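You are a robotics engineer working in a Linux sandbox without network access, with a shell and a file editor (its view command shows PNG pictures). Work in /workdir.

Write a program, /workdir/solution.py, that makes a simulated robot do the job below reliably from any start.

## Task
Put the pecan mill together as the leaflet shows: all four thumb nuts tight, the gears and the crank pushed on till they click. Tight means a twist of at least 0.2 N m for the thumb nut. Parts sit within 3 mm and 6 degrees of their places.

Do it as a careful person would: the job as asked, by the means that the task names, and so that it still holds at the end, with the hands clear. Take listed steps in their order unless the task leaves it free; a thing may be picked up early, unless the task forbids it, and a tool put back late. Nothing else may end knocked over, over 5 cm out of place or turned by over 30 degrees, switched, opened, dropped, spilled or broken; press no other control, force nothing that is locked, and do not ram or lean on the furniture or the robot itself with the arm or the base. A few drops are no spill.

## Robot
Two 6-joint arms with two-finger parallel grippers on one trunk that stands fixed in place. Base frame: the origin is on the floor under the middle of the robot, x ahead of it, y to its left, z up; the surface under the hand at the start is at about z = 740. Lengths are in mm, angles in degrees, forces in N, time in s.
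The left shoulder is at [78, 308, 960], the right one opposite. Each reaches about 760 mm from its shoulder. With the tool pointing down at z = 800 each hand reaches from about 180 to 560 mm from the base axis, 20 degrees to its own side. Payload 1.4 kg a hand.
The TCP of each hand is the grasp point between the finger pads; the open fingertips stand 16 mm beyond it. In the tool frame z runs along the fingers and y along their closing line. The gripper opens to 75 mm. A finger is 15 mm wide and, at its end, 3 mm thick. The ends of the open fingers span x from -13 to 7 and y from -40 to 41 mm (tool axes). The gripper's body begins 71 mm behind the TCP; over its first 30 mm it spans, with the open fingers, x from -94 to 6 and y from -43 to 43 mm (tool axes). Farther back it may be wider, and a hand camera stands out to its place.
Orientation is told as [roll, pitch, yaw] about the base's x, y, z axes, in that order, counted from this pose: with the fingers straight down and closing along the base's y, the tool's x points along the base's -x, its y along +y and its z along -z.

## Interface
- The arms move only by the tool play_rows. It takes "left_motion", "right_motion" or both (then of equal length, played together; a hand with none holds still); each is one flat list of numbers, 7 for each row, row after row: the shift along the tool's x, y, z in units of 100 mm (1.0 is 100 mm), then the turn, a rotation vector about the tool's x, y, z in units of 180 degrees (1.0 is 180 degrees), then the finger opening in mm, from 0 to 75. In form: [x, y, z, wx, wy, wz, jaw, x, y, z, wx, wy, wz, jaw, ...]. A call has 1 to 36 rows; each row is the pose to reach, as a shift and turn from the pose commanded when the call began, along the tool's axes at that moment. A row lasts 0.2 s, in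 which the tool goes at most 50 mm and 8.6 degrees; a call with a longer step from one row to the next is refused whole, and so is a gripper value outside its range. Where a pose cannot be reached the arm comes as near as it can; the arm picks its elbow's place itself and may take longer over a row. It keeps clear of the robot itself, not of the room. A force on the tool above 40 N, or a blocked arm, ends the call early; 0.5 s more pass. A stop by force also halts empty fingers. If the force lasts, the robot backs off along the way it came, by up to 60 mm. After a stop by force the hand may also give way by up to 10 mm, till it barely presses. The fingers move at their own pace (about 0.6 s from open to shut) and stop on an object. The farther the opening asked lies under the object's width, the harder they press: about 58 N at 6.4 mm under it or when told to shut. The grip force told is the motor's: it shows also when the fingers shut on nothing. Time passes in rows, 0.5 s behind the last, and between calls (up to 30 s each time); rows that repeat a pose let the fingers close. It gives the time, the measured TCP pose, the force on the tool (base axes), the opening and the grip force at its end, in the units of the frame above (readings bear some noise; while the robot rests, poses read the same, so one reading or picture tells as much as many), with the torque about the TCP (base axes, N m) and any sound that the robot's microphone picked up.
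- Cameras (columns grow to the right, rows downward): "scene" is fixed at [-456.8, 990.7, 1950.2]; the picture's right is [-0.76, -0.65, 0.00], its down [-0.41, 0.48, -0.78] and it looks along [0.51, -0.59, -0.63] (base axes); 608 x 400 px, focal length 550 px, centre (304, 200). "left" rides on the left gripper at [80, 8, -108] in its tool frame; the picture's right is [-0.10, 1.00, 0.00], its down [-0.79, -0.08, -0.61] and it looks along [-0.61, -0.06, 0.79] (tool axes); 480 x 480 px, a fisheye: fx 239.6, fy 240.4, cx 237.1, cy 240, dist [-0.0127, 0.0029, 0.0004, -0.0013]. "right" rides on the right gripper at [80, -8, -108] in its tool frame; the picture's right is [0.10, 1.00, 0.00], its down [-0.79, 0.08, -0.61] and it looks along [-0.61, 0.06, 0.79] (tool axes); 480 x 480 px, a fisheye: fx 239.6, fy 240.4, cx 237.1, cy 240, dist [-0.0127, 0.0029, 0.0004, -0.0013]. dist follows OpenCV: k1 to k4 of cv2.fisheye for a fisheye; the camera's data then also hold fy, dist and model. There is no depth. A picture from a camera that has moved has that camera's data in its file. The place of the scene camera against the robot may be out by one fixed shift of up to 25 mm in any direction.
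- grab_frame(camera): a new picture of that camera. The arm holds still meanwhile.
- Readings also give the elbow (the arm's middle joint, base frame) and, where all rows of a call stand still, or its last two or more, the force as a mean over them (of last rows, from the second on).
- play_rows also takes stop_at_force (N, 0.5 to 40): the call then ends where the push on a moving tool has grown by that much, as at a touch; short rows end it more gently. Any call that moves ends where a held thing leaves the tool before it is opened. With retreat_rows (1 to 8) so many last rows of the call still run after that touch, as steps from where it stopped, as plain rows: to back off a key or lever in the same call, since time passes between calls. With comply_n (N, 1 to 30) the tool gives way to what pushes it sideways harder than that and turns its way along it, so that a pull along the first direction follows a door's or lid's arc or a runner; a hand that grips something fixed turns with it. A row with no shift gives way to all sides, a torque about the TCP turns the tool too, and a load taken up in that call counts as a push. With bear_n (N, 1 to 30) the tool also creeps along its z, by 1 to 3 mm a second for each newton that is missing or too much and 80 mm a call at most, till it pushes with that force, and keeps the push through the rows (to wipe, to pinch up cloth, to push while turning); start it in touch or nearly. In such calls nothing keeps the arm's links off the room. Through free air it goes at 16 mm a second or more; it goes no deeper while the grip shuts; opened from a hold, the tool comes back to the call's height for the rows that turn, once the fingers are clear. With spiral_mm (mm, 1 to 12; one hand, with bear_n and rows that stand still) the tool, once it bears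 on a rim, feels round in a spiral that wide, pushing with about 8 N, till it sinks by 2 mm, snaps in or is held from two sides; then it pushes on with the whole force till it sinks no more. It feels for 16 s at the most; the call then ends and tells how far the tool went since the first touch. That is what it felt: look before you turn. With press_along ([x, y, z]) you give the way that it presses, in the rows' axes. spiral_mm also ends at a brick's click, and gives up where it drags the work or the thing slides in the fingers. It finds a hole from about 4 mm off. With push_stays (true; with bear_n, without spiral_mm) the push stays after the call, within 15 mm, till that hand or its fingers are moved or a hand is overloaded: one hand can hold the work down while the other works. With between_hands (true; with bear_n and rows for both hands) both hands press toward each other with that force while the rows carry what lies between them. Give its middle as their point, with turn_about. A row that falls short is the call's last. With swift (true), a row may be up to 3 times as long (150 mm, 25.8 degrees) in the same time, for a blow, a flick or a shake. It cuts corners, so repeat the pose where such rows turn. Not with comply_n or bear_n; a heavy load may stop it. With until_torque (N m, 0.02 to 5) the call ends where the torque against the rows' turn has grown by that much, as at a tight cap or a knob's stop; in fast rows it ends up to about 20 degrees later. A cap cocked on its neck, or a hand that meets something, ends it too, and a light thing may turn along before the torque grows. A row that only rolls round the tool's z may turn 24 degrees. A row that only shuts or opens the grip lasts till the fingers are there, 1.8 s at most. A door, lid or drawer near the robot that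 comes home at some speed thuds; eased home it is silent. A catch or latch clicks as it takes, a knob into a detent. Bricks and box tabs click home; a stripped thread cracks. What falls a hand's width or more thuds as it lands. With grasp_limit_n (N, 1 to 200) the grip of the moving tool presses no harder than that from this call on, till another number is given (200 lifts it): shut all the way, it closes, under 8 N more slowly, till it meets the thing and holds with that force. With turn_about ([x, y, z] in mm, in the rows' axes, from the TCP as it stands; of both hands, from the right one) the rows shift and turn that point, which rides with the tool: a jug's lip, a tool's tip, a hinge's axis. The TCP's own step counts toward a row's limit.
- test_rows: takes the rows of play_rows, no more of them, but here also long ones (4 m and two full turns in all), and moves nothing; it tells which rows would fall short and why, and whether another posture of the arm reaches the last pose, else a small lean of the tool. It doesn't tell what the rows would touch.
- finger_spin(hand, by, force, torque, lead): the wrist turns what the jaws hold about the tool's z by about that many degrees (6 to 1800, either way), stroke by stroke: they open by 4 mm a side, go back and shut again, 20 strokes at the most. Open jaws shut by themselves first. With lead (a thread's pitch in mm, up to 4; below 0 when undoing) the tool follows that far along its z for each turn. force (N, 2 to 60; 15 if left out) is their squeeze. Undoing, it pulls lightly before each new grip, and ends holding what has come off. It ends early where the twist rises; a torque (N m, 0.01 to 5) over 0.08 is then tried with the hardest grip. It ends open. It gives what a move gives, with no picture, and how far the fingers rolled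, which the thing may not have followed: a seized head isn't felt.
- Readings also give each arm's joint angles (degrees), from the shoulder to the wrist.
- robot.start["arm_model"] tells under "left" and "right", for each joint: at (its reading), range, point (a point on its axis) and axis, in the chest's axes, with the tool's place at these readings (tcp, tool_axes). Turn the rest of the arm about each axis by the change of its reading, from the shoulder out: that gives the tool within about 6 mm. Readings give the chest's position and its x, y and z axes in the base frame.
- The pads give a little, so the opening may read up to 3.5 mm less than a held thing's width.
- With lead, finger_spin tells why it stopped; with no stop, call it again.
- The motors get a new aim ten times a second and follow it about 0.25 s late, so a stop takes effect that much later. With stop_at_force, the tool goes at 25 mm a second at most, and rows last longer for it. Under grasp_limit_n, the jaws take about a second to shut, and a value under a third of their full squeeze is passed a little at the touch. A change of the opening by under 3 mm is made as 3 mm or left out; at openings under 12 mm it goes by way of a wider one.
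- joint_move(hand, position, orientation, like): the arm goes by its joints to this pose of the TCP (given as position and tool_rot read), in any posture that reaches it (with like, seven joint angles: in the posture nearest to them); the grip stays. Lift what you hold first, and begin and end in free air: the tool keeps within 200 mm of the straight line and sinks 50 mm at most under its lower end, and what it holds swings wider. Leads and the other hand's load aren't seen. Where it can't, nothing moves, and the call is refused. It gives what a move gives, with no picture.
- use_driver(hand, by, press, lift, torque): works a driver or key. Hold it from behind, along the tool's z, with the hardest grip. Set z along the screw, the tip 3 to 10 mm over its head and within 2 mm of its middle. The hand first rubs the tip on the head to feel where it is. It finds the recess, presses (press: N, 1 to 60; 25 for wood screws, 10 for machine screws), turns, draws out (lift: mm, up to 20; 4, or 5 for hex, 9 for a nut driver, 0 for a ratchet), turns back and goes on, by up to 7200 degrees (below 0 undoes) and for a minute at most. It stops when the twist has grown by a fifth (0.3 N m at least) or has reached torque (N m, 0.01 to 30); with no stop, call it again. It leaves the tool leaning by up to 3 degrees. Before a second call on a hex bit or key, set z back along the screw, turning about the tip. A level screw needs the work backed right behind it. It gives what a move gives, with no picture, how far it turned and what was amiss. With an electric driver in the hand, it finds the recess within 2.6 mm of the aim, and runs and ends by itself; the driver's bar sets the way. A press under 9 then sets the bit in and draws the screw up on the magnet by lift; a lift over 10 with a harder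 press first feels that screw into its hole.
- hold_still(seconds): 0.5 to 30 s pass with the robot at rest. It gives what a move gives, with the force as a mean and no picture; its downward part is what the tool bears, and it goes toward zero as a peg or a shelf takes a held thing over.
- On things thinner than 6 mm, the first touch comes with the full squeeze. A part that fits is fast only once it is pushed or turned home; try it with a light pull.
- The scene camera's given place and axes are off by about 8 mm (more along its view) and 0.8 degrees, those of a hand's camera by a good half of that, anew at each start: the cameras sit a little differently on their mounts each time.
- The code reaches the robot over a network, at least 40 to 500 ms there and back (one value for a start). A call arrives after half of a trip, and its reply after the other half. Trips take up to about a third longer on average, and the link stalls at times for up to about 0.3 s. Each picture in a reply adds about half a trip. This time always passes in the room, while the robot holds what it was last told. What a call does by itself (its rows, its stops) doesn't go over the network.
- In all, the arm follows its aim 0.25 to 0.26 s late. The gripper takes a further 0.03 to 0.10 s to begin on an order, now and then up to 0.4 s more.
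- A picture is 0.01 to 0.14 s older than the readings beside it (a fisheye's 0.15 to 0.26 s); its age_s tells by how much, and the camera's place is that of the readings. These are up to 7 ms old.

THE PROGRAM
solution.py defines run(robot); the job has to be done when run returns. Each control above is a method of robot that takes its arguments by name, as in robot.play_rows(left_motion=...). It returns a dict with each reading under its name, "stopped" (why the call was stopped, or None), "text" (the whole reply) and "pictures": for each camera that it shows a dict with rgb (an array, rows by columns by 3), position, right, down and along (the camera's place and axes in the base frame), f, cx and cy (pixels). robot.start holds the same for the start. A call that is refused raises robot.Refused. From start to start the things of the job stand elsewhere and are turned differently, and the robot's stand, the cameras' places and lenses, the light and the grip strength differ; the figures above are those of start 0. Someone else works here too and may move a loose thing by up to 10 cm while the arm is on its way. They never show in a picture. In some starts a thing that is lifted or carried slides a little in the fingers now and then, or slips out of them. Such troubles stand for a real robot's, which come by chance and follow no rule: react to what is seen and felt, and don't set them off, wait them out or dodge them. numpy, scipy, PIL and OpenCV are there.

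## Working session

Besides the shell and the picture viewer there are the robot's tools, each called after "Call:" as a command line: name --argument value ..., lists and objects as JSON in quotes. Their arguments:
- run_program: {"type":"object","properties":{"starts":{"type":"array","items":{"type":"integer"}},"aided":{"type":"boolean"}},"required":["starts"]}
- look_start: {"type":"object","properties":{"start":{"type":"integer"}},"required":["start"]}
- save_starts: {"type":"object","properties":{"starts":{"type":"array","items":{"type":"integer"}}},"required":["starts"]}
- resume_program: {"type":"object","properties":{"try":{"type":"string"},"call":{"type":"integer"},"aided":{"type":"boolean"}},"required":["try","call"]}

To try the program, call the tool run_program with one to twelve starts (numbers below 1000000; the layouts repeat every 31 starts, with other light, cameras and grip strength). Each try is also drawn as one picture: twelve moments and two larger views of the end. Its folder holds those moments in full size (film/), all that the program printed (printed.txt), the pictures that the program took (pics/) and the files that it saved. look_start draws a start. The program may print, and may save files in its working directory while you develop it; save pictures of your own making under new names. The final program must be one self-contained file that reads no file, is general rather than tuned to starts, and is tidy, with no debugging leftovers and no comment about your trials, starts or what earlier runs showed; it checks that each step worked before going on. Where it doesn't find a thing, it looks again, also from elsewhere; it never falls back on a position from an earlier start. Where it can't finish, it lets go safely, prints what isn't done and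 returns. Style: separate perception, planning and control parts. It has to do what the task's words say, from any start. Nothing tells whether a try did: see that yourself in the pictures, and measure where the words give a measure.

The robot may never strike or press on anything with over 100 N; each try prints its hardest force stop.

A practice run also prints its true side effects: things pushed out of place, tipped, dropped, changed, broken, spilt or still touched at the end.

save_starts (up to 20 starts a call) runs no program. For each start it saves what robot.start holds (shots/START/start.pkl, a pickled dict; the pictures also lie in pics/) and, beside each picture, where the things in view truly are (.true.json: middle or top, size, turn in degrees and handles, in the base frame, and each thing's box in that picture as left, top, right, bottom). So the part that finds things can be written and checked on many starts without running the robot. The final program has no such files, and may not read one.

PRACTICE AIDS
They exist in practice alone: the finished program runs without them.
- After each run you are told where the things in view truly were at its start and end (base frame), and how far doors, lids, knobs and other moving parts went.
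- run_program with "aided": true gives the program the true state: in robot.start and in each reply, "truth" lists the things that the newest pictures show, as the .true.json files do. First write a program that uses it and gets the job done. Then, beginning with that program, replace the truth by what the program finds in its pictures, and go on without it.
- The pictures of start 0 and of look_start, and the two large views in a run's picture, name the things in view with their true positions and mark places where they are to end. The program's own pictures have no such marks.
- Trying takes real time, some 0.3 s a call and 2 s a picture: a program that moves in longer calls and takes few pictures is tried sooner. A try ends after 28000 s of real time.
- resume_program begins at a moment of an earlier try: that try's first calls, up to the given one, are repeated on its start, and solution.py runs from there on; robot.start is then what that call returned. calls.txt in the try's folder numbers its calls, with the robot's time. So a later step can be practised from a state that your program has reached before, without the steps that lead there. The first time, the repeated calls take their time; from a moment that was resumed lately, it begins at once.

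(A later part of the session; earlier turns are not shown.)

Call:
run_program --starts '[119,120,121,122,123,124,125,126,127,128,129,130]' --aided true

```text
start 119: the program ran to its end; ended at 3011 s after 1147 calls; force stops 0; side effects: none; picture: runs/040_start119/film.png
truly, at the start (base frame, mm): mill frame middle [655.0, 102.0, 824.0], turned 177.0 degrees; catch box middle [379.0, 236.0, 762.0], turned 146.0 degrees; white bearing middle [512.0, 252.0, 752.0], turned 97.0 degrees; blue bearing middle [705.0, 442.0, 757.0], turned -164.0 degrees; white bearing middle [341.0, 385.0, 752.0], turned 104.0 degrees; blue bearing middle [791.0, 319.0, 757.0], turned 12.0 degrees; black roller middle [627.0, 297.0, 769.0], turned -85.0 degrees; silver roller middle [625.0, 229.0, 769.0], turned -85.0 degrees; hopper middle [544.0, -207.0, 770.0], turned -97.0 degrees; finger guard middle [370.0, -96.0, 762.0], turned 16.0 degrees; hopper lid middle [601.0, -415.0, 758.0], turned -168.0 degrees; black gear middle [360.0, -204.0, 750.0], turned 33.0 degrees; brass gear middle [453.0, 126.0, 750.0], turned 8.0 degrees; crank middle [352.0, 53.0, 751.0], turned -65.0 degrees; thumb nut middle [462.0, -378.0, 748.0], turned 63.0 degrees; thumb nut middle [660.0, -269.0, 748.0], turned 76.0 degrees
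truly, at the end (base frame, mm): mill frame middle [410.0, 136.0, 824.0], turned -179.0 degrees; hopper middle [410.0, 131.0, 920.0], turned 1.0 degrees; hopper lid middle [411.0, 131.0, 961.0], turned -89.0 degrees; thumb nut middle [485.0, 89.0, 903.0], turned 131.0 degrees; thumb nut middle [483.0, 177.0, 903.0], turned -31.0 degrees; tasting dish middle [410.0, -585.0, 749.0], turned -90.0 degrees; tasting dish middle [410.0, -680.0, 749.0], turned -90.0 degrees; tasting dish middle [510.0, -589.0, 749.0], turned -90.0 degrees; tasting dish middle [510.0, -684.0, 749.0], turned -90.0 degrees; parts board middle [410.0, 775.0, 748.0], turned -90.0 degrees
The mill is put together.

start 120: the program ran to its end; ended at 3847 s after 1358 calls; force stops 0; side effects: none; picture: runs/040_start120/film.png
truly, at the start (base frame, mm): mill frame middle [448.0, 64.0, 824.0], turned -91.0 degrees; catch box middle [290.0, 226.0, 762.0], turned -45.0 degrees; white bearing middle [220.0, 57.0, 752.0], turned -72.0 degrees; blue bearing middle [657.0, 382.0, 757.0], turned -77.0 degrees; white bearing middle [248.0, 434.0, 752.0], turned -90.0 degrees; blue bearing middle [604.0, 41.0, 757.0], turned -164.0 degrees; black roller middle [535.0, 305.0, 769.0], turned -87.0 degrees; silver roller middle [529.0, 236.0, 769.0], turned -87.0 degrees; hopper middle [460.0, -146.0, 770.0], turned -93.0 degrees; finger guard middle [305.0, -279.0, 762.0], turned 152.0 degrees; hopper lid middle [568.0, -315.0, 758.0], turned -49.0 degrees; black gear middle [275.0, 47.0, 750.0], turned 90.0 degrees; brass gear middle [297.0, 117.0, 750.0], turned -76.0 degrees; crank middle [294.0, -187.0, 751.0], turned -91.0 degrees; thumb nut middle [339.0, -103.0,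 748.0], turned -96.0 degrees; thumb nut middle [266.0, -91.0, 748.0], turned 136.0 degrees
truly, at the end (base frame, mm): mill frame middle [412.0, 110.0, 824.0], turned -133.0 degrees; catch box middle [399.0, 121.0, 770.0], turned -133.0 degrees; blue bearing middle [384.0, 136.0, 872.0], turned 47.0 degrees; hopper middle [416.0, 105.0, 920.0], turned -134.0 degrees; finger guard middle [305.0, -279.0, 762.0], turned 152.0 degrees; hopper lid middle [568.0, -315.0, 758.0], turned -49.0 degrees; black gear middle [383.0, 165.0, 854.0], turned -133.0 degrees; brass gear middle [355.0, 135.0, 854.0], turned -127.0 degrees; crank middle [330.0, 158.0, 826.0], turned -133.0 degrees; thumb nut middle [397.0, 22.0, 903.0], turned -168.0 degrees; thumb nut middle [499.0, 130.0, 903.0], turned 77.0 degrees; thumb nut middle [333.0, 82.0, 903.0], turned -59.0 degrees; thumb nut middle [435.0, 190.0, 903.0], turned 7.0 degrees; roller rest middle [545.0, 271.0, 756.0], turned -87.0 degrees; tasting dish middle [310.0, -585.0, 749.0], turned -90.0 degrees; tasting dish middle [410.0, -589.0, 749.0], turned -90.0 degrees
r(shop, trouble, count)
    ~~~~~~~^^^^^^^^^^^^^^^^^^^^^^
  File "solution.py", line 3054, in recover
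    bench.mill = shop.locate_mill(list(shop.gaze_near(benc

start 121: the program ran to its end; ended at 4204 s after 1569 calls; force stops 0; side effects: none; picture: runs/040_start121/film.png
truly, at the start (base frame, mm): mill frame middle [454.0, 3.0, 824.0], turned -91.0 degrees; catch box middle [273.0, 127.0, 762.0], turned 6.0 degrees; white bearing middle [465.0, 313.0, 752.0], turned -129.0 degrees; blue bearing middle [269.0, 410.0, 757.0], turned 76.0 degrees; white bearing middle [280.0, 265.0, 758.0], turned -90.0 degrees; blue bearing middle [607.0, -29.0, 757.0], turned 135.0 degrees; black roller middle [471.0, 215.0, 769.0], turned -90.0 degrees; silver roller middle [463.0, 147.0, 769.0], turned -90.0 degrees; hopper middle [455.0, -232.0, 770.0], turned -91.0 degrees; finger guard middle [237.0, -489.0, 762.0], turned 124.0 degrees; hopper lid middle [390.0, -427.0, 758.0], turned 43.0 degrees; black gear middle [254.0, -117.0, 750.0], turned 52.0 degrees; brass gear middle [236.0, -236.0, 750.0], turned 139.0 degrees; crank middle [263.0, -364.0, 751.0], turned 158.0 degrees; thumb nut middle [352.0, 1.0, 748.0], turned 179.0 degrees; thumb nut middle [271.0, -6.0, 748.0], turned -37.0 degrees
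truly, at the end (base frame, mm): mill frame middle [475.0, -76.0, 824.0], turned -92.0 degrees; catch box middle [457.0, -75.0, 770.0], turned -92.0 degrees; blue bearing middle [436.0, -75.0, 872.0], turned 88.0 degrees; hopper middle [481.0, -78.0, 920.0], turned -92.0 degrees; finger guard middle [237.0, -489.0, 762.0], turned 124.0 degrees; hopper lid middle [390.0, -427.0, 758.0], turned 43.0 degrees; black gear middle [416.0, -54.0, 854.0], turned 88.0 degrees; brass gear middle [414.0, -94.0, 854.0], turned -93.0 degrees; crank middle [380.0, -93.0, 826.0], turned -92.0 degrees; thumb nut middle [527.0, -4.0, 903.0], turned -179.0 degrees; thumb nut middle [433.0, -149.0, 903.0], turned -156.0 degrees; thumb nut middle [439.0, -1.0, 903.0], turned -99.0 degrees; thumb nut middle [521.0, -152.0, 903.0], turned 149.0 degrees; end cap middle [260.0, 573.0, 757.0], turned -90.0 degrees; wing nut middle [260.0, 620.0, 758.0], turned 0.0 degrees; parts board middle [260.0, 675.0, 748.0], turned -90.0 degrees
DEVSTOP

start 122: the program ran to its end; ended at 4211 s after 1551 calls; force stops 0; side effects: mill nut0 is still touched; picture: runs/040_start122/film.png
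truly, at the start (base frame, mm): mill frame middle [465.0, 106.0, 824.0], turned -93.0 degrees; catch box middle [354.0, 274.0, 762.0], turned 80.0 degrees; white bearing middle [274.0, 510.0, 752.0], turned 170.0 degrees; blue bearing middle [314.0, 171.0, 757.0], turned 15.0 degrees; white bearing middle [347.0, 393.0, 758.0], turned -92.0 degrees; blue bearing middle [527.0, 496.0, 757.0], turned 88.0 degrees; black roller middle [621.0, 359.0, 769.0], turned -95.0 degrees; silver roller middle [607.0, 292.0, 769.0], turned -95.0 degrees; hopper middle [432.0, -145.0, 770.0], turned -92.0 degrees; finger guard middle [266.0, -314.0, 762.0], turned -161.0 degrees; hopper lid middle [412.0, -410.0, 758.0], turned 4.0 degrees; black gear middle [251.0, 45.0, 750.0], turned -77.0 degrees; brass gear middle [288.0, -128.0, 750.0], turned 42.0 degrees; crank middle [410.0, -297.0, 751.0], turned 145.0 degrees; thumb nut middle [603.0, 10.0, 748.0], turned -167.0 degrees; thumb nut middle [342.0, -298.0, 748.0], turned -38.0 degrees
truly, at the end (base frame, mm): mill frame middle [478.0, 103.0, 824.0], turned -93.0 degrees; catch box middle [460.0, 105.0, 770.0], turned -93.0 degrees; white bearing middle [440.0, 106.0, 842.0], turned 88.0 degrees; white bearing middle [527.0, 101.0, 842.0], turned 87.0 degrees; blue bearing middle [440.0, 106.0, 872.0], turned -93.0 degrees; black roller middle [625.0, 358.0, 774.0], turned -96.0 degrees; silver roller middle [465.0, 85.0, 854.0], turned -94.0 degrees; hopper middle [483.0, 102.0, 920.0], turned -92.0 degrees; finger guard middle [266.0, -314.0, 762.0], turned -161.0 degrees; hopper lid middle [412.0, -410.0, 758.0], turned 4.0 degrees; black gear middle [251.0, 45.0, 750.0], turned -77.0 degrees; brass gear middle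 [288.0, -128.0, 750.0], turned 42.0 degrees; crank middle [410.0, -297.0, 751.0], turned 145.0 degrees; thumb nut middle [436.0, 31.0, 907.0], turned 152.0 degrees; thumb nut middle [443.0, 179.0, 903.0], turned -95.0 degrees; thumb nut middle [531.0, 175.0, 903.0], turned -166.0 degrees
FAILED putting the black roller in the black roller is not where it was
DEVSTOP

start 123: the program ran to its end; ended at 1307 s after 588 calls; force stops 0; side effects: none; picture: runs/040_start123/film.png
truly, at the start (base frame, mm): mill frame middle [539.0, 85.0, 824.0], turned -76.0 degrees; catch box middle [331.0, 224.0, 762.0], turned -50.0 degrees; white bearing middle [309.0, 100.0, 752.0], turned -75.0 degrees; blue bearing middle [437.0, 364.0, 763.0], turned -90.0 degrees; white bearing middle [372.0, 514.0, 752.0], turned -48.0 degrees; blue bearing middle [472.0, 257.0, 757.0], turned 117.0 degrees; black roller middle [587.0, 337.0, 769.0], turned -86.0 degrees; silver roller middle [583.0, 269.0, 769.0], turned -86.0 degrees; hopper middle [505.0, -104.0, 770.0], turned 175.0 degrees; finger guard middle [355.0, -370.0, 762.0], turned -51.0 degrees; hopper lid middle [420.0, -234.0, 758.0], turned 80.0 degrees; black gear middle [353.0, -91.0, 750.0], turned -48.0 degrees; brass gear middle [367.0, -6.0, 750.0], turned -179.0 degrees; crank middle [536.0, -226.0, 751.0], turned -149.0 degrees; thumb nut middle [282.0, -110.0, 748.0], turned -40.0 degrees; thumb nut middle [526.0, -305.0, 748.0], turned 80.0 degrees
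truly, at the end (base frame, mm): mill frame middle [483.0, 106.0, 824.0], turned -88.0 degrees; catch box middle [464.0, 104.0, 770.0], turned -88.0 degrees; white bearing middle [443.0, 105.0, 842.0], turned -88.0 degrees; blue bearing middle [444.0, 105.0, 872.0], turned 92.0 degrees; black roller middle [478.0, 126.0, 854.0], turned 92.0 degrees; silver roller middle [471.0, 86.0, 854.0], turned -89.0 degrees; hopper middle [488.0, 106.0, 920.0], turned -87.0 degrees; finger guard middle [355.0, -370.0, 762.0], turned -51.0 degrees; hopper lid middle [420.0, -234.0, 758.0], turned 80.0 degrees; black gear middle [353.0, -91.0, 750.0], turned -48.0 degrees; brass gear middle [367.0, -6.0, 750.0], turned -179.0 degrees; crank middle [536.0, -226.0, 751.0], turned -149.0 degrees; thumb nut middle [472.0, 256.0, 752.0], turned -30.0 degrees; thumb nut middle [526.0, -305.0, 748.0], turned 80.0 degrees; thumb nut middle [495.0, -445.0, 748.0], turned -123.0 degrees; thumb nut middle [311.0, -252.0, 748.0], turned 163.0 degrees
r(shop, trouble, count)
    ~~~~~~~^^^^^^^^^^^^^^^^^^^^^^
  File "solution.py", line 3054, in recover
    bench.mill = shop.locate_mill(list(shop.gaze_near(benc

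start 124: the program ran to its end; ended at 2491 s after 949 calls; force stops 0; side effects: mill idle gear is still touched; picture: runs/040_start124/film.png
truly, at the start (base frame, mm): mill frame middle [518.0, -6.0, 824.0], turned -93.0 degrees; catch box middle [355.0, 104.0, 762.0], turned 64.0 degrees; white bearing middle [284.0, 263.0, 752.0], turned -79.0 degrees; blue bearing middle [719.0, 88.0, 757.0], turned 103.0 degrees; white bearing middle [464.0, 430.0, 752.0], turned -142.0 degrees; blue bearing middle [670.0, 309.0, 757.0], turned -163.0 degrees; black roller middle [571.0, 215.0, 769.0], turned -90.0 degrees; silver roller middle [563.0, 147.0, 769.0], turned -90.0 degrees; hopper middle [577.0, -276.0, 770.0], turned -83.0 degrees; finger guard middle [300.0, -464.0, 762.0], turned -144.0 degrees; hopper lid middle [534.0, -494.0, 758.0], turned -57.0 degrees; black gear middle [316.0, -135.0, 750.0], turned -157.0 degrees; brass gear middle [457.0, -384.0, 750.0], turned 122.0 degrees; crank middle [349.0, -328.0, 751.0], turned 116.0 degrees; thumb nut middle [674.0, 11.0, 748.0], turned 155.0 degrees; thumb nut middle [356.0, -35.0, 748.0], turned 56.0 degrees
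truly, at the end (base frame, mm): mill frame middle [470.0, -69.0, 824.0], turned -117.0 degrees; catch box middle [454.0, -61.0, 770.0], turned -118.0 degrees; white bearing middle [436.0, -51.0, 842.0], turned 62.0 degrees; blue bearing middle [436.0, -51.0, 872.0], turned 63.0 degrees; black roller middle [476.0, -50.0, 854.0], turned 62.0 degrees; silver roller middle [449.0, -81.0, 854.0], turned -118.0 degrees; hopper middle [474.0, -72.0, 920.0], turned -117.0 degrees; finger guard middle [300.0, -464.0, 762.0], turned -144.0 degrees; hopper lid middle [534.0, -494.0, 758.0], turned -57.0 degrees; black gear middle [305.0, -95.0, 781.0], turned -158.0 degrees; brass gear middle [457.0, -384.0, 750.0], turned 122.0 degrees; crank middle [349.0, -328.0, 751.0], turned 116.0 degrees; thumb nut middle [402.0, -117.0, 903.0], turned 108.0 degrees; thumb nut middle [548.0, -26.0, 903.0], turned -9.0 degrees; thumb nut middle [480.0, -158.0, 903.0], turned -145.0 degrees; thumb nut middle [470.0, 14.0, 903.0], turned 61.0 degrees
r(shop, trouble, count)
    ~~~~~~~^^^^^^^^^^^^^^^^^^^^^^
  File "solution.py", line 3054, in recover
    bench.mill = shop.locate_mill(list(shop.gaze_near(benc

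start 125: the program ran to its end; ended at 4206 s after 1750 calls; force stops 0; side effects: none; picture: runs/040_start125/film.png
truly, at the start (base frame, mm): mill frame middle [615.0, 24.0, 824.0], turned 90.0 degrees; catch box middle [407.0, 173.0, 762.0], turned -96.0 degrees; white bearing middle [390.0, 409.0, 752.0], turned -157.0 degrees; blue bearing middle [476.0, 387.0, 745.0], turned 2.0 degrees; white bearing middle [450.0, 1.0, 752.0], turned 158.0 degrees; blue bearing middle [593.0, 372.0, 757.0], turned -1.0 degrees; black roller middle [700.0, 284.0, 769.0], turned -85.0 degrees; silver roller middle [698.0, 216.0, 769.0], turned -85.0 degrees; hopper middle [632.0, -216.0, 770.0], turned -79.0 degrees; finger guard middle [511.0, -141.0, 762.0], turned 101.0 degrees; hopper lid middle [501.0, -409.0, 758.0], turned -67.0 degrees; black gear middle [443.0, -65.0, 750.0], turned 130.0 degrees; brass gear middle [398.0, -383.0, 750.0], turned 125.0 degrees; crank middle [419.0, -153.0, 751.0], turned 150.0 degrees; thumb nut middle [387.0, 89.0, 748.0], turned 4.0 degrees; thumb nut middle [349.0, -170.0, 748.0], turned 114.0 degrees
truly, at the end (base frame, mm): mill frame middle [424.0, -161.0, 824.0], turned -179.0 degrees; catch box middle [422.0, -143.0, 770.0], turned -179.0 degrees; white bearing middle [426.0, -211.0, 842.0], turned 1.0 degrees; blue bearing middle [426.0, -211.0, 872.0], turned -179.0 degrees; white bearing middle [423.0, -122.0, 842.0], turned 1.0 degrees; blue bearing middle [423.0, -122.0, 872.0], turned 1.0 degrees; black roller middle [444.0, -157.0, 854.0], turned 2.0 degrees; silver roller middle [404.0, -150.0, 854.0], turned 2.0 degrees; hopper middle [423.0, -166.0, 920.0], turned -178.0 degrees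; finger guard middle [516.0, -294.0, 762.0], turned 91.0 degrees; hopper lid middle [501.0, -409.0, 758.0], turned -67.0 degrees; black gear middle [434.0, 78.0, 750.0], turned 130.0 degrees; brass gear middle [398.0, -383.0, 750.0], turned 125.0 degrees; crank middle [404.0, -323.0, 751.0], turned 87.0 degrees; thumb nut middle [471.0, -115.0, 907.0], turned -103.0 degrees; thumb nut middle [351.0, -212.0, 903.0], turned -168.0 degrees
FAILED putting the thumb nut in the thumb nut is not to be found
DEVSTOP

start 126: the program ran to its end; ended at 2633 s after 1000 calls; force stops 0; side effects: mill nut0 is still touched; picture: runs/040_start126/film.png
truly, at the start (base frame, mm): mill frame middle [400.0, 46.0, 824.0], turned -29.0 degrees; catch box middle [327.0, 228.0, 762.0], turned -76.0 degrees; white bearing middle [173.0, 321.0, 752.0], turned -68.0 degrees; blue bearing middle [343.0, 502.0, 757.0], turned 9.0 degrees; white bearing middle [204.0, 468.0, 752.0], turned 25.0 degrees; blue bearing middle [545.0, 416.0, 757.0], turned -87.0 degrees; black roller middle [557.0, 313.0, 769.0], turned -120.0 degrees; silver roller middle [516.0, 258.0, 769.0], turned -120.0 degrees; hopper middle [335.0, -174.0, 770.0], turned -97.0 degrees; finger guard middle [307.0, -453.0, 762.0], turned 123.0 degrees; hopper lid middle [483.0, -433.0, 758.0], turned -41.0 degrees; black gear middle [242.0, -328.0, 750.0], turned -174.0 degrees; brass gear middle [342.0, -334.0, 750.0], turned -103.0 degrees; crank middle [190.0, 116.0, 751.0], turned 133.0 degrees; thumb nut middle [226.0, -171.0, 748.0], turned -165.0 degrees; thumb nut middle [243.0, -19.0, 748.0], turned -143.0 degrees
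truly, at the end (base frame, mm): mill frame middle [387.0, 94.0, 824.0], turned -29.0 degrees; catch box middle [378.0, 78.0, 770.0], turned -29.0 degrees; white bearing middle [194.0, 307.0, 752.0], turned -69.0 degrees; blue bearing middle [368.0, 59.0, 855.0], turned 151.0 degrees; black roller middle [368.0, 99.0, 844.0], turned -40.0 degrees; silver roller middle [398.0, 73.0, 843.0], turned -50.0 degrees; hopper middle [389.0, 98.0, 920.0], turned -28.0 degrees; finger guard middle [307.0, -453.0, 762.0], turned 123.0 degrees; hopper lid middle [483.0, -433.0, 758.0], turned -41.0 degrees; black gear middle [242.0, -328.0, 750.0], turned -174.0 degrees; brass gear middle [342.0, -334.0, 750.0], turned -103.0 degrees; thumb nut middle [198.0, -242.0, 752.0], turned -8.0 degrees; thumb nut middle [345.0, 172.0, 903.0], turned -116.0 degrees; thumb nut middle [223.0, -263.0, 748.0], turned 153.0 degrees; thumb nut middle [475.0, 102.0, 903.0], turned -27.0 degrees; tasting dish middle [260.0, -585.0, 749.0], turned -90.0 degrees
FAILED putting the white bearing in the left arm stopped: stopped in row 5 (left hand): the arm was blocked; the com
r(shop, trouble, count)
    ~~~~~~~^^^^^^^^^^^^^^^^^^^^^^
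  File "solution.py", line 3054, in recover
    bench.mill = shop.locate_mill(list(shop.gaze_near(benc

start 127: the program ran to its end; ended at 3466 s after 1353 calls; force stops 0; side effects: mill drive gear is still touched; picture: runs/040_start127/film.png
truly, at the start (base frame, mm): mill frame middle [455.0, 20.0, 824.0], turned -90.0 degrees; catch box middle [343.0, 209.0, 762.0], turned -95.0 degrees; white bearing middle [229.0, 214.0, 752.0], turned -78.0 degrees; blue bearing middle [273.0, 50.0, 757.0], turned -44.0 degrees; white bearing middle [311.0, 116.0, 752.0], turned 179.0 degrees; blue bearing middle [605.0, -31.0, 757.0], turned -165.0 degrees; black roller middle [621.0, 207.0, 769.0], turned -83.0 degrees; silver roller middle [620.0, 139.0, 769.0], turned -83.0 degrees; hopper middle [484.0, -216.0, 770.0], turned -84.0 degrees; finger guard middle [349.0, -438.0, 762.0], turned 10.0 degrees; hopper lid middle [478.0, -435.0, 758.0], turned -168.0 degrees; black gear middle [283.0, -219.0, 750.0], turned -43.0 degrees; brass gear middle [341.0, -343.0, 750.0], turned -104.0 degrees; crank middle [326.0, -54.0, 751.0], turned 123.0 degrees; thumb nut middle [582.0, -133.0, 748.0], turned 173.0 degrees; thumb nut middle [384.0, -182.0, 748.0], turned 93.0 degrees
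truly, at the end (base frame, mm): mill frame middle [464.0, 203.0, 834.0], turned 96.0 degrees; catch box middle [433.0, 149.0, 837.0], turned 124.0 degrees; white bearing middle [423.0, 217.0, 832.0], turned 96.0 degrees; blue bearing middle [421.0, 247.0, 829.0], turned -85.0 degrees; silver roller middle [448.0, 234.0, 850.0], turned -85.0 degrees; hopper middle [460.0, 298.0, 827.0], turned 95.0 degrees; finger guard middle [349.0, -438.0, 762.0], turned 10.0 degrees; hopper lid middle [478.0, -435.0, 758.0], turned -168.0 degrees; black gear middle [401.0, 226.0, 810.0], turned 96.0 degrees; brass gear middle [437.0, -140.0, 885.0], turned 130.0 degrees; crank middle [326.0, -54.0, 751.0], turned 123.0 degrees; thumb nut middle [416.0, 284.0, 901.0], turned -168.0 degrees; thumb nut middle [418.0, 272.0, 754.0], turned -6.0 degrees; thumb nut middle [505.0, 280.0, 754.0], turned -17.0 degrees; thumb nut middle [504.0, 292.0, 901.0], turned -177.0 degrees; bearing rack middle [353.0, 326.0, 747.0], turned -83.0 degrees
r(shop, trouble, count)
    ~~~~~~~^^^^^^^^^^^^^^^^^^^^^^
  File "solution.py", line 3054, in recover
    bench.mill = shop.locate_mill(list(shop.gaze_near(benc

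start 128: the program ran to its end; ended at 2983 s after 1246 calls; force stops 1, the hardest at 40 N; side effects: none; picture: runs/040_start128/film.png
truly, at the start (base frame, mm): mill frame middle [531.0, -6.0, 824.0], turned 175.0 degrees; catch box middle [346.0, 169.0, 762.0], turned -73.0 degrees; white bearing middle [469.0, 161.0, 752.0], turned -22.0 degrees; blue bearing middle [354.0, 72.0, 757.0], turned 170.0 degrees; white bearing middle [358.0, -1.0, 752.0], turned 45.0 degrees; blue bearing middle [389.0, 383.0, 757.0], turned 111.0 degrees; black roller middle [649.0, 268.0, 769.0], turned -107.0 degrees; silver roller middle [621.0, 205.0, 769.0], turned -107.0 degrees; hopper middle [578.0, -195.0, 770.0], turned -90.0 degrees; finger guard middle [316.0, -379.0, 762.0], turned -57.0 degrees; hopper lid middle [540.0, -357.0, 758.0], turned 30.0 degrees; black gear middle [322.0, -153.0, 750.0], turned -13.0 degrees; brass gear middle [376.0, -304.0, 750.0], turned 21.0 degrees; crank middle [260.0, -264.0, 751.0], turned -68.0 degrees; thumb nut middle [421.0, -438.0, 748.0], turned -7.0 degrees; thumb nut middle [453.0, -179.0, 748.0], turned 64.0 degrees
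truly, at the end (base frame, mm): mill frame middle [399.0, -29.0, 824.0], turned -168.0 degrees; catch box middle [397.0, -11.0, 770.0], turned -168.0 degrees; white bearing middle [409.0, -77.0, 842.0], turned 12.0 degrees; blue bearing middle [409.0, -77.0, 872.0], turned -168.0 degrees; white bearing middle [391.0, 9.0, 842.0], turned -168.0 degrees; blue bearing middle [391.0, 9.0, 872.0], turned -168.0 degrees; black roller middle [417.0, -22.0, 854.0], turned 12.0 degrees; silver roller middle [377.0, -22.0, 854.0], turned 12.0 degrees; hopper middle [401.0, -35.0, 920.0], turned -168.0 degrees; finger guard middle [401.0, -35.0, 917.0], turned 12.0 degrees; hopper lid middle [401.0, -34.0, 961.0], turned 101.0 degrees; black gear middle [405.0, 34.0, 854.0], turned -168.0 degrees; brass gear middle [367.0, 25.0, 854.0], turned -168.0 degrees; crank middle [359.0, 58.0, 826.0], turned -168.0 degrees; thumb nut middle [337.0, -92.0, 903.0], turned -39.0 degrees; thumb nut middle [319.0, -6.0, 903.0], turned -28.0 degrees
The mill is put together.

start 129: the program ran to its end; ended at 4205 s after 1556 calls; force stops 0; side effects: none; picture: runs/040_start129/film.png
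truly, at the start (base frame, mm): mill frame middle [513.0, 154.0, 824.0], turned 161.0 degrees; catch box middle [298.0, 259.0, 762.0], turned 23.0 degrees; white bearing middle [280.0, 415.0, 758.0], turned -90.0 degrees; blue bearing middle [328.0, 517.0, 757.0], turned -94.0 degrees; white bearing middle [680.0, 389.0, 752.0], turned 103.0 degrees; blue bearing middle [380.0, 542.0, 757.0], turned 87.0 degrees; black roller middle [521.0, 365.0, 769.0], turned -90.0 degrees; silver roller middle [513.0, 297.0, 769.0], turned -90.0 degrees; hopper middle [522.0, -98.0, 770.0], turned -104.0 degrees; finger guard middle [269.0, -357.0, 762.0], turned -84.0 degrees; hopper lid middle [546.0, -326.0, 758.0], turned -32.0 degrees; black gear middle [259.0, -31.0, 750.0], turned 105.0 degrees; brass gear middle [330.0, -37.0, 750.0], turned -146.0 degrees; crank middle [349.0, -166.0, 751.0], turned 12.0 degrees; thumb nut middle [348.0, -251.0, 748.0], turned 115.0 degrees; thumb nut middle [356.0, -391.0, 748.0], turned -65.0 degrees
truly, at the end (base frame, mm): mill frame middle [399.0, 122.0, 824.0], turned -147.0 degrees; white bearing middle [426.0, 81.0, 842.0], turned -147.0 degrees; blue bearing middle [426.0, 81.0, 872.0], turned 33.0 degrees; hopper middle [400.0, 118.0, 920.0], turned -147.0 degrees; finger guard middle [269.0, -357.0, 762.0], turned -84.0 degrees; hopper lid middle [546.0, -326.0, 758.0], turned -32.0 degrees; black gear middle [259.0, -31.0, 750.0], turned 105.0 degrees; brass gear middle [335.0, -40.0, 750.0], turned -144.0 degrees; crank middle [349.0, -166.0, 751.0], turned 12.0 degrees; thumb nut middle [336.0, 102.0, 756.0], turned 148.0 degrees; thumb nut middle [413.0, -32.0, 752.0], turned 50.0 degrees; thumb nut middle [488.0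, 121.0, 903.0], turned -5.0 degrees; bearing rack middle [355.0, 415.0, 747.0], turned -90.0 degrees; end cap middle [310.0, 723.0, 757.0], turned -90.0 degrees; wing nut middle [310.0, 770.0, 758.0], turned 0.0 degrees; roller rest middle [526.0, 330.0, 756.0], turned -91.0 degrees
DEVSTOP

start 130: the program ran to its end; ended at 4204 s after 1835 calls; force stops 0; side effects: mill drive gear is still touched; picture: runs/040_start130/film.png
truly, at the start (base frame, mm): mill frame middle [667.0, 28.0, 824.0], turned 178.0 degrees; catch box middle [517.0, 179.0, 762.0], turned -118.0 degrees; white bearing middle [720.0, 346.0, 752.0], turned -11.0 degrees; blue bearing middle [489.0, 260.0, 757.0], turned 178.0 degrees; white bearing middle [405.0, 72.0, 752.0], turned -52.0 degrees; blue bearing middle [539.0, 435.0, 757.0], turned 144.0 degrees; black roller middle [746.0, 253.0, 769.0], turned -82.0 degrees; silver roller middle [746.0, 184.0, 769.0], turned -82.0 degrees; hopper middle [673.0, -228.0, 770.0], turned -79.0 degrees; finger guard middle [532.0, -464.0, 762.0], turned 73.0 degrees; hopper lid middle [634.0, -415.0, 758.0], turned 157.0 degrees; black gear middle [432.0, -89.0, 750.0], turned -88.0 degrees; brass gear middle [519.0, -135.0, 750.0], turned -169.0 degrees; crank middle [424.0, -226.0, 751.0], turned -53.0 degrees; thumb nut middle [563.0, -205.0, 748.0], turned 87.0 degrees; thumb nut middle [492.0, -330.0, 748.0], turned -113.0 degrees
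truly, at the end (base frame, mm): mill frame middle [477.0, -140.0, 824.0], turned -89.0 degrees; catch box middle [459.0, -141.0, 770.0], turned -89.0 degrees; white bearing middle [437.0, -140.0, 842.0], turned 91.0 degrees; blue bearing middle [437.0, -140.0, 872.0], turned 91.0 degrees; black roller middle [473.0, -120.0, 854.0], turned 91.0 degrees; silver roller middle [466.0, -160.0, 854.0], turned 91.0 degrees; hopper middle [483.0, -141.0, 920.0], turned -89.0 degrees; finger guard middle [532.0, -464.0, 762.0], turned 73.0 degrees; hopper lid middle [634.0, -415.0, 758.0], turned 157.0 degrees; black gear middle [490.0, 269.0, 750.0], turned 108.0 degrees; brass gear middle [397.0, -161.0, 853.0], turned 95.0 degrees; crank middle [548.0, -356.0, 751.0], turned -52.0 degrees; thumb nut middle [525.0, -65.0, 903.0], turned -19.0 degrees; thumb nut middle [527.0, -213.0, 903.0], turned -167.0 degrees; thumb nut middle [437.0, -66.0, 903.0], turned 170.0 degrees; thumb nut middle [439.0, -214.0, 903.0], turned -167.0 degrees
FAILED putting the black gear in the black gear lies a little elsewhere
DEVSTOP
```

```bash
cd /workdir; grep -h -A22 CRASH runs/040_start120/log.txt | tail -12; for n in 119 120 121 122 123 124 125 126 127 128 129 130; do echo "== $n"; grep -E "TROUBLE|FAILED|END|DEVSTOP" runs/040_start$n/log.txt | sed -E 's/TROUBLE (the )?//; s/; the commanded pose is now the measured one//; s/arm stopped: stopped in row [0-9]+ \((left|right) hand\): //; s/>travel>follow>play//; s/@attempt>//; s/put_in>//; s/ +/ /g' | cut -c1-105 | awk '{k=$0; sub(/^ ?[0-9]+ /,"",k); if(k==p){c++} else {if(c)print "   x"c+1; c=0; print}; p=k}'; done
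```

```text
    recover(shop, trouble, count)
    ~~~~~~~^^^^^^^^^^^^^^^^^^^^^^
  File "solution.py", line 3054, in recover
    bench.mill = shop.locate_mill(list(shop.gaze_near(bench.mill[:3, 3] + 90 * Z, 3))).place
                 ~~~~~~~~~~~~~~~~^^^^^^^^^^^^^^^^^^^^^^^^^^^^^^^^^^^^^^^^^^^^^^^^^^^^^
  File "solution.py", line 2339, in locate_mill
    spot = spot_mill(views)[0]
           ~~~~~~~~~^^^^^^^
  File "solution.py", line 784, in spot_mill
    votes = cv2.GaussianBlur(votes.mean(axis=2) / len(views), (0, 0), 3)
                             ^^^^^^^^^^
AttributeError: 'int' object has no attribute 'mean'
== 119
 998 hopper is not where it was @fetch>take>close_in
 1714 thumb nut lies a little elsewhere @fetch>take>close_in
 2329 fingers have missed the black gear @fetch>take>seize
 2590 crank lies a little elsewhere @fetch>take>close_in
 2614 fingers have missed the crank @fetch>take>seize
 2618 crank is not where it was @fetch>take>close_in
 2889 right the held thing left the tool @insert>go
 3011 END cpu 107 MB 379
== 120
 409 catch box does not slide home @slide_box_home
 554 fingers have missed the white bearing @fetch>take>seize
 1670 thumb nut lies a little elsewhere @fetch>take>close_in
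 2279 black gear sits askew in the left hand @fetch>take>check_hold
 2364 black gear sits askew in the left hand @insert>take_aim>check_hold
 2454 black gear sits askew in the left hand @fetch>take>check_hold
 2877 crank is not where it was @confirm
 3306 crank is not to be found @fetch
== 121
 685 fingers have missed the black roller @fetch>regrasp>hand_over>seize
   x2
 1660 thumb nut is not where it was @fetch>take>close_in
 2496 crank lies a little elsewhere @fetch>take>close_in
 2652 crank is not where it was @confirm
 3177 crank is not to be found @fetch
   x4
 4204 DEVSTOP time
 4204 END cpu 244 MB 411
== 122
 636 fingers have missed the black roller @fetch>regrasp>hand_over>seize
   x3
 1133 black roller is not to be found @fetch
   x6
 2701 black roller is not where it was @fetch>take>close_in
 2701 FAILED putting the black roller in the black roller is not where it was
 2749 fingers have missed the silver roller @fetch>regrasp>hand_over>seize
 3615 thumb nut sits askew in the left hand @fetch>take>check_hold
 3800 thumb nut is not where it was @confirm
 4210 DEVSTOP time
 4210 END cpu 272 MB 352
== 123
 914 hopper is not where it was @fetch>take>close_in
 1141 thumb nut does not come tight @screw_down
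   x3
 1305 thumb nut is not where it was @screw_down>confirm
== 124
 360 left the held thing left the tool @fetch>regrasp>lay_down>glide>follow>play
 635 fingers have missed the black roller @fetch>take>seize
   x2
 878 left the arm was blocked @fetch>take>glide>follow>play
 1118 thumb nut lies a little elsewhere @fetch>take>close_in
 1198 thumb nut does not come tight @screw_down
 2344 fingers have missed the black gear @fetch>take>seize
 2359 black gear is not where it was @fetch>take>close_in
 2412 black gear sits askew in the right hand @fetch>take>check_hold
== 125
 276 thumb nut is not where it was @stand_mill>move_aside>take>close_in
 902 silver roller is not where it was @fetch>take>close_in
   x2
 1894 thumb nut is not where it was @confirm
 2506 thumb nut is not to be found @fetch
   x10
 3943 FAILED putting the thumb nut in the thumb nut is not to be found
 4069 thumb nut is not to be found @screw_down>fetch
 4206 DEVSTOP time
 4206 END cpu 234 MB 439
== 126
 267 left the held thing left the tool @fetch>take>glide>follow>play
 510 right the arm was blocked (forearm on something outside) @insert>draw_out>move_to>glide>follow>play
 626 fingers have missed the white bearing @fetch>take>seize
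   x5
 966 left the arm was blocked (forearm on something outside) @fetch>take>close_in>glide>follow>play
 977 left arm stopped: out of reach @fetch>take>seize>arrive>glide>follow>play
 984 left the arm was blocked (forearm on something outside) @fetch>take>close_in>glide>follow>play
 991 left the arm was blocked @fetch>take>close_in>glide>follow>play
 1104 left the arm was blocked (forearm on something outside) @fetch>take>close_in>glide>follow>play
   x2
 1119 left the arm was blocked @fetch>take>close_in>glide>follow>play
   x2
 1238 left the arm was blocked (forearm on something outside) @fetch>take>close_in>glide>follow>play
 1244 left the arm was blocked @fetch>take>close_in>glide>follow>play
 1244 FAILED putting the white bearing in the left the arm was blocked
 1396 blue bearing lies a little elsewhere @fetch>take>close_in
 2212 thumb nut sits askew in the left hand @fetch>take>check_hold
 2289 left arm stopped: out of reach @fetch>take>close_in>glide>follow>play
 2378 thumb nut is not where it was @confirm
 2632 fingers have missed the thumb nut @fetch>take>seize
== 127
 1068 fingers have missed the black roller @fetch>regrasp>hand_over>seize
   x3
 2953 black gear sits askew in the right hand @insert>take_aim>check_hold
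   x2
 3184 right the arm was blocked (forearm on something outside) @fetch>take>seize>arrive>glide>follow>play
 3190 right the arm was blocked @fetch>take>close_in>go
 3203 right the arm was blocked (forearm on something outside) @fetch>take>seize>arrive>glide>follow>play
   x2
 3273 mill's frame is not to be found @recover>locate_mill
 3293 right the arm was blocked (forearm on something outside) @fetch>take>seize>arrive>glide>follow>play
   x2
 3462 left the held thing left the tool @press_home>park>go
== 128
 857 right the held thing left the tool @insert>go
 2374 thumb nut does not come tight @screw_down
 2450 fingers have missed the black gear @fetch>take>seize
 2457 black gear lies a little elsewhere @fetch>take>close_in
 2474 right the force on the tool passed its limit at 40 N (the readings are from after the stop) @fetch>
 2928 hopper lid is not where it was @fetch>take>close_in
 2983 END cpu 99 MB 591
== 129
 956 thumb nut is not where it was @confirm
 1364 thumb nut does not go in @insert
   x2
 2596 thumb nut is not where it was @confirm
   x2
 3487 thumb nut is not to be found @fetch
   x2
 4205 DEVSTOP time
 4205 END cpu 183 MB 395
== 130
 462 no good grip on the catch box is to be had @fetch
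 535 black gear sits askew in the right hand @recover>stand_mill>move_aside>take>check_hold
 670 no good grip on the catch box is to be had @fetch
 732 black gear sits askew in the right hand @recover>stand_mill>move_aside>take>check_hold
 922 no good grip on the catch box is to be had @fetch
   x2
 1623 right arm is too short @insert>arrive>glide>follow>straining
 1642 no hand reaches the white bearing's place @fetch>make_way
 1758 thumb nut is not where it was @recover>stand_mill>move_aside>take>close_in
 1782 no hand reaches the white bearing's place @fetch>make_way
 2256 fingers have missed the silver roller @fetch>regrasp>hand_over>seize
 3747 fingers have missed the black gear @fetch>take>seize
 3751 black gear is not where it was @fetch>take>close_in
 3796 black gear sits askew in the left hand @fetch>take>check_hold
 3873 fingers have missed the black gear @fetch>take>seize
 3985 black gear lies a little elsewhere @fetch>take>close_in
 4006 fingers have missed the black gear @fetch>take>seize
 4011 black gear lies a little elsewhere @fetch>take>close_in
 4032 fingers have missed the black gear @fetch>take>seize
 4127 mill's frame is not to be found @recover>locate_mill
 4141 black gear lies a little elsewhere @fetch>take>close_in
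 4141 FAILED putting the black gear in the black gear lies a little elsewhere
 4204 DEVSTOP time
 4204 END cpu 254 MB 414
```

```bash
cd /workdir; ls; wc -l src/*; ls runs | tail -20
```

```text
__pycache__
data
dev
loc.py
mk.sh
mont.py
pics
runs
shots
solution.py
src
src_038
src_040
start0
tab.py
tab2.py
v
    13 src/00_head.py
    88 src/10_geometry.py
   117 src/20_shapes.py
   107 src/25_parts.py
   230 src/30_vision.py
   193 src/40_arms.py
    71 src/42_bench.py
   206 src/43_finder.py
   100 src/44_sights.py
   168 src/45_kit.py
    93 src/48_bench.py
   145 src/50_planning.py
   312 src/52_transfer.py
   136 src/54_millplan.py
   215 src/60_control.py
   168 src/62_shop.py
   234 src/64_handling.py
   404 src/66_fitting.py
    83 src/70_job.py
  3083 total
038_start115
038_start116
038_start117
038_start118
039_start1
039_start14
039_start28
039_start34
040_start119
040_start120
040_start121
040_start122
040_start123
040_start124
040_start125
040_start126
040_start127
040_start128
040_start129
040_start130
```

```bash
cd /workdir; cat src/00_head* src/10_geometry* src/20_shapes*
```

```text
"""Puts the pecan mill together as its leaflet shows."""

from collections import namedtuple
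from contextlib import suppress
from functools import cached_property, lru_cache
from itertools import islice

import cv2
import numpy as np
from scipy.ndimage import distance_transform_edt
from scipy.spatial import ConvexHull
from scipy.spatial.distance import cdist
from scipy.spatial.transform import Rotation
# ---------------------------------------------------------------- geometry

X, Y, Z = np.eye(3)


def unit(v):
    v = np.asarray(v, float)
    return v / (np.linalg.norm(v, axis=-1, keepdims=True) + 1e-12)


def turn(axis, degrees):
    """Rotation matrix about an axis."""
    return Rotation.from_rotvec(unit(axis) * np.radians(degrees)).as_matrix()


def pose(position=(0, 0, 0), rotation=None):
    t = np.eye(4)
    t[:3, 3] = position
    if rotation is not None:
        t[:3, :3] = rotation
    return t


def shift(x=0.0, y=0.0, z=0.0):
    return pose((x, y, z))


def spin(axis, degrees):
    return pose(rotation=turn(axis, degrees))


def inv(t):
    return np.linalg.inv(t)


def apply(t, points):
    return np.asarray(points, float) @ t[:3, :3].T + t[:3, 3]


def step_pose(step):
    """Pose from six numbers: a shift in mm and a rotation vector in degrees."""
    return pose(step[:3], Rotation.from_rotvec(np.radians(step[3:])).as_matrix())


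def pose_step(t):
    twisted = (t[..., [2, 0, 1], [1, 2, 0]] - t[..., [1, 2, 0], [2, 0, 1]]) / 2
    angle = np.arctan2(np.linalg.norm(twisted, axis=-1), (np.einsum("...ii", t) - 2) / 2)
    return np.concatenate([t[..., :3, 3], np.degrees(angle)[..., None] * unit(twisted + 1e-9)], axis=-1)


def gap(a, b):
    """Distance and angle between two poses."""
    step = pose_step(inv(a) @ b)
    return np.linalg.norm(step[..., :3], axis=-1), np.linalg.norm(step[..., 3:], axis=-1)


def blend(a, b, share):
    return a @ step_pose(pose_step(inv(a) @ b) * share)


def skew(v):
    return np.array([[0, -v[2], v[1]], [v[2], 0, -v[0]], [-v[1], v[0], 0]])


def adjoint(t):
    """Carries a small step from the axes of pose t into the axes that t is given in."""
    r = t[:3, :3]
    return np.block([[r, np.radians(1) * skew(t[:3, 3]) @ r], [np.zeros((3, 3)), r]])


def spread(*sigmas):
    return np.diag(np.square(np.array(sigmas, float)))


def flat_pose(x, y, yaw, z=0.0):
    return pose((x, y, z), turn(Z, yaw))


def yaw_of(t):
    return np.degrees(np.arctan2(t[1, 0] - t[0, 1], t[0, 0] + t[1, 1]))


def heading(v):
    return np.degrees(np.arctan2(v[1], v[0]))


def wrap(degrees, period=360.0):
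    return (degrees + period / 2) % period - period / 2
# ---------------------------------------------------------------- shapes

class Piece:
    """A convex solid (its face planes), with its sharp edges and its round limbs."""

    def __init__(self, corners=None, edges=(), limbs=(), paint=None):
        self.paint = paint
        self.corners = np.zeros((0, 3)) if corners is None else np.array(corners, float)
        self.edges = np.array(edges, float).reshape(-1, 2, 3)
        self.limbs = np.array(limbs, float).reshape(-1, 8)

    def planes(self):
        faces = ConvexHull(self.corners).equations
        return faces[np.unique(faces.round(4) + 0.0, axis=0, return_index=True)[1]]

    def moved(self, t):
        limbs = np.c_[apply(t, self.limbs[:, :3]), self.limbs[:, 3:6] @ t[:3, :3].T, self.limbs[:, 6:]]
        return Piece(apply(t, self.corners), apply(t, self.edges), limbs, self.paint)


def painted(paint, *pieces):
    return [Piece(piece.corners, piece.edges, piece.limbs, paint) for piece in pieces]


def loop(points):
    return list(zip(points, np.roll(points, -1, axis=0)))


def prism(foot, top):
    return Piece(list(foot) + list(top), loop(foot) + loop(top) + list(zip(foot, top)))


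def box(xs, ys, zs):
    plan = [(xs[0], ys[0]), (xs[1], ys[0]), (xs[1], ys[1]), (xs[0], ys[1])]
    return prism(*[[(x, y, z) for x, y in plan] for z in zs])


def circle(radius, z, count=24, centre=(0, 0), arc=(0, 360)):
    angles = np.radians(np.linspace(*arc, count + 1))
    return np.c_[centre[0] + radius * np.cos(angles), centre[1] + radius * np.sin(angles), np.full(count + 1, z)]


def line(points):
    """An edge that belongs to no solid of its own, such as the rim of a hole."""
    return Piece(edges=list(zip(points[:-1], points[1:])))


def barrel(radius, zs, centre=(0, 0), top_radius=None, rims=(True, True)):
    """A cylinder or a cone's stump along z."""
    radii = (radius, radius if top_radius is None else top_radius)
    count = int(np.clip(3 * max(radii), 12, 48))
    edges = [e for r, z, rim in zip(radii, zs, rims) if rim for e in line(circle(r, z, count, centre)).edges]
    rungs = max(1, round(abs(zs[1] - zs[0]) / 3))
    slope = (radii[1] - radii[0]) / (zs[1] - zs[0])
    limbs = [(*centre, zs[0] + (zs[1] - zs[0]) * s, 0, 0, 1, radii[0] + (radii[1] - radii[0]) * s, slope)
             for s in (np.arange(rungs) + 0.5) / rungs]
    return Piece(np.vstack([circle(r, z, 12, centre)[:-1] for r, z in zip(radii, zs)]), edges, limbs)


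class Shape:
    """A rigid thing made of pieces: it tells what it hides and where its edges run."""

    def __init__(self, pieces, pitch=3.0):
        self.pieces = pieces
        solids = [p.planes() for p in pieces if len(p.corners)]
        self.planes = np.vstack(solids)
        self.first = np.cumsum([0] + [len(s) for s in solids[:-1]])
        self.corners = np.vstack([p.corners for p in pieces])
        self.centre = (self.corners.min(0) + self.corners.max(0)) / 2
        self.radius = np.linalg.norm(self.corners - self.centre, axis=1).max()
        self.limbs = np.vstack([p.limbs for p in pieces])
        self.edges = np.vstack([p.edges for p in pieces])
        spans = self.edges[:, 1] - self.edges[:, 0]
        counts = np.maximum(1, np.round(np.linalg.norm(spans, axis=1) / pitch)).astype(int)
        index = np.repeat(np.arange(len(counts)), counts)
        share = (np.arange(len(index)) - (np.cumsum(counts) - counts)[index] + 0.5) / counts[index]
        points, tangents = self.edges[index, 0] + spans[index] * share[:, None], unit(spans[index])
        marks = np.concatenate([np.full(len(p.edges), not len(p.corners)) for p in pieces])[index]
        keep = marks | self._creased(points, tangents) if len(points) else marks
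        self.points, self.tangents, self.index, self.share = points[keep], tangents[keep], index[keep], share[keep]

    def _creased(self, points, tangents):
        """False where an edge is buried in another piece or lies flush with it."""
        u = unit(np.cross(tangents, (0.31, 0.57, 0.76)))
        v = np.cross(tangents, u)
        angles = np.linspace(0, 2 * np.pi, 24, endpoint=False)
        filled = np.mean([self.depth(points + 0.3 * (np.cos(a) * u + np.sin(a) * v)) < 1e-6 for a in angles], axis=0)
        return (abs(filled - 0.5) > 0.05) & (filled < 0.93)

    def depth(self, points):
        """About the distance of points from the shape; below zero inside."""
        heights = points @ self.planes[:, :3].T + self.planes[:, 3]
        return np.maximum.reduceat(heights, self.first, axis=1).min(axis=1)

    def hides(self, points, eye, margin=-0.15):
        """Which points lie behind the shape, grown by the margin, as seen from the eye."""
        there = points @ self.planes[:, :3].T + self.planes[:, 3] - margin
        here = self.planes[:, :3] @ eye + self.planes[:, 3] - margin
        rate = there - here
        cut = -here / np.where(abs(rate) < 1e-9, 1e-9, rate)
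        enter = np.maximum.reduceat(np.where(rate < 0, cut, 0.0), self.first, axis=1)
        leave = np.minimum.reduceat(np.where(rate >= 0, cut, 1.0), self.first, axis=1)
        return (np.maximum(enter, 0) < np.minimum(leave, 1)).any(axis=1)

    def outline(self, eye):
        """Points and tangents of all edges and limbs, for an eye given in the shape's axes."""
        centre, axis, radius, slope = np.split(self.limbs, [3, 6, 7], axis=1)
        along = np.sum((eye - centre) * axis, axis=1, keepdims=True)
        across = eye - centre - along * axis
        cosine = (radius + slope * along) / (np.linalg.norm(across, axis=1, keepdims=True) + 1e-9)
        seen = abs(cosine[:, 0]) < 0.95
        points, tangents = [self.points], [self.tangents]
        for side in (1, -1):
            out = cosine * unit(across) + side * np.sqrt(np.maximum(0, 1 - cosine ** 2)) * np.cross(axis, unit(across))
            points.append((centre + radius * out)[seen])
            tangents.append(unit(axis + slope * out)[seen])
        return np.vstack(points), np.vstack(tangents)
```

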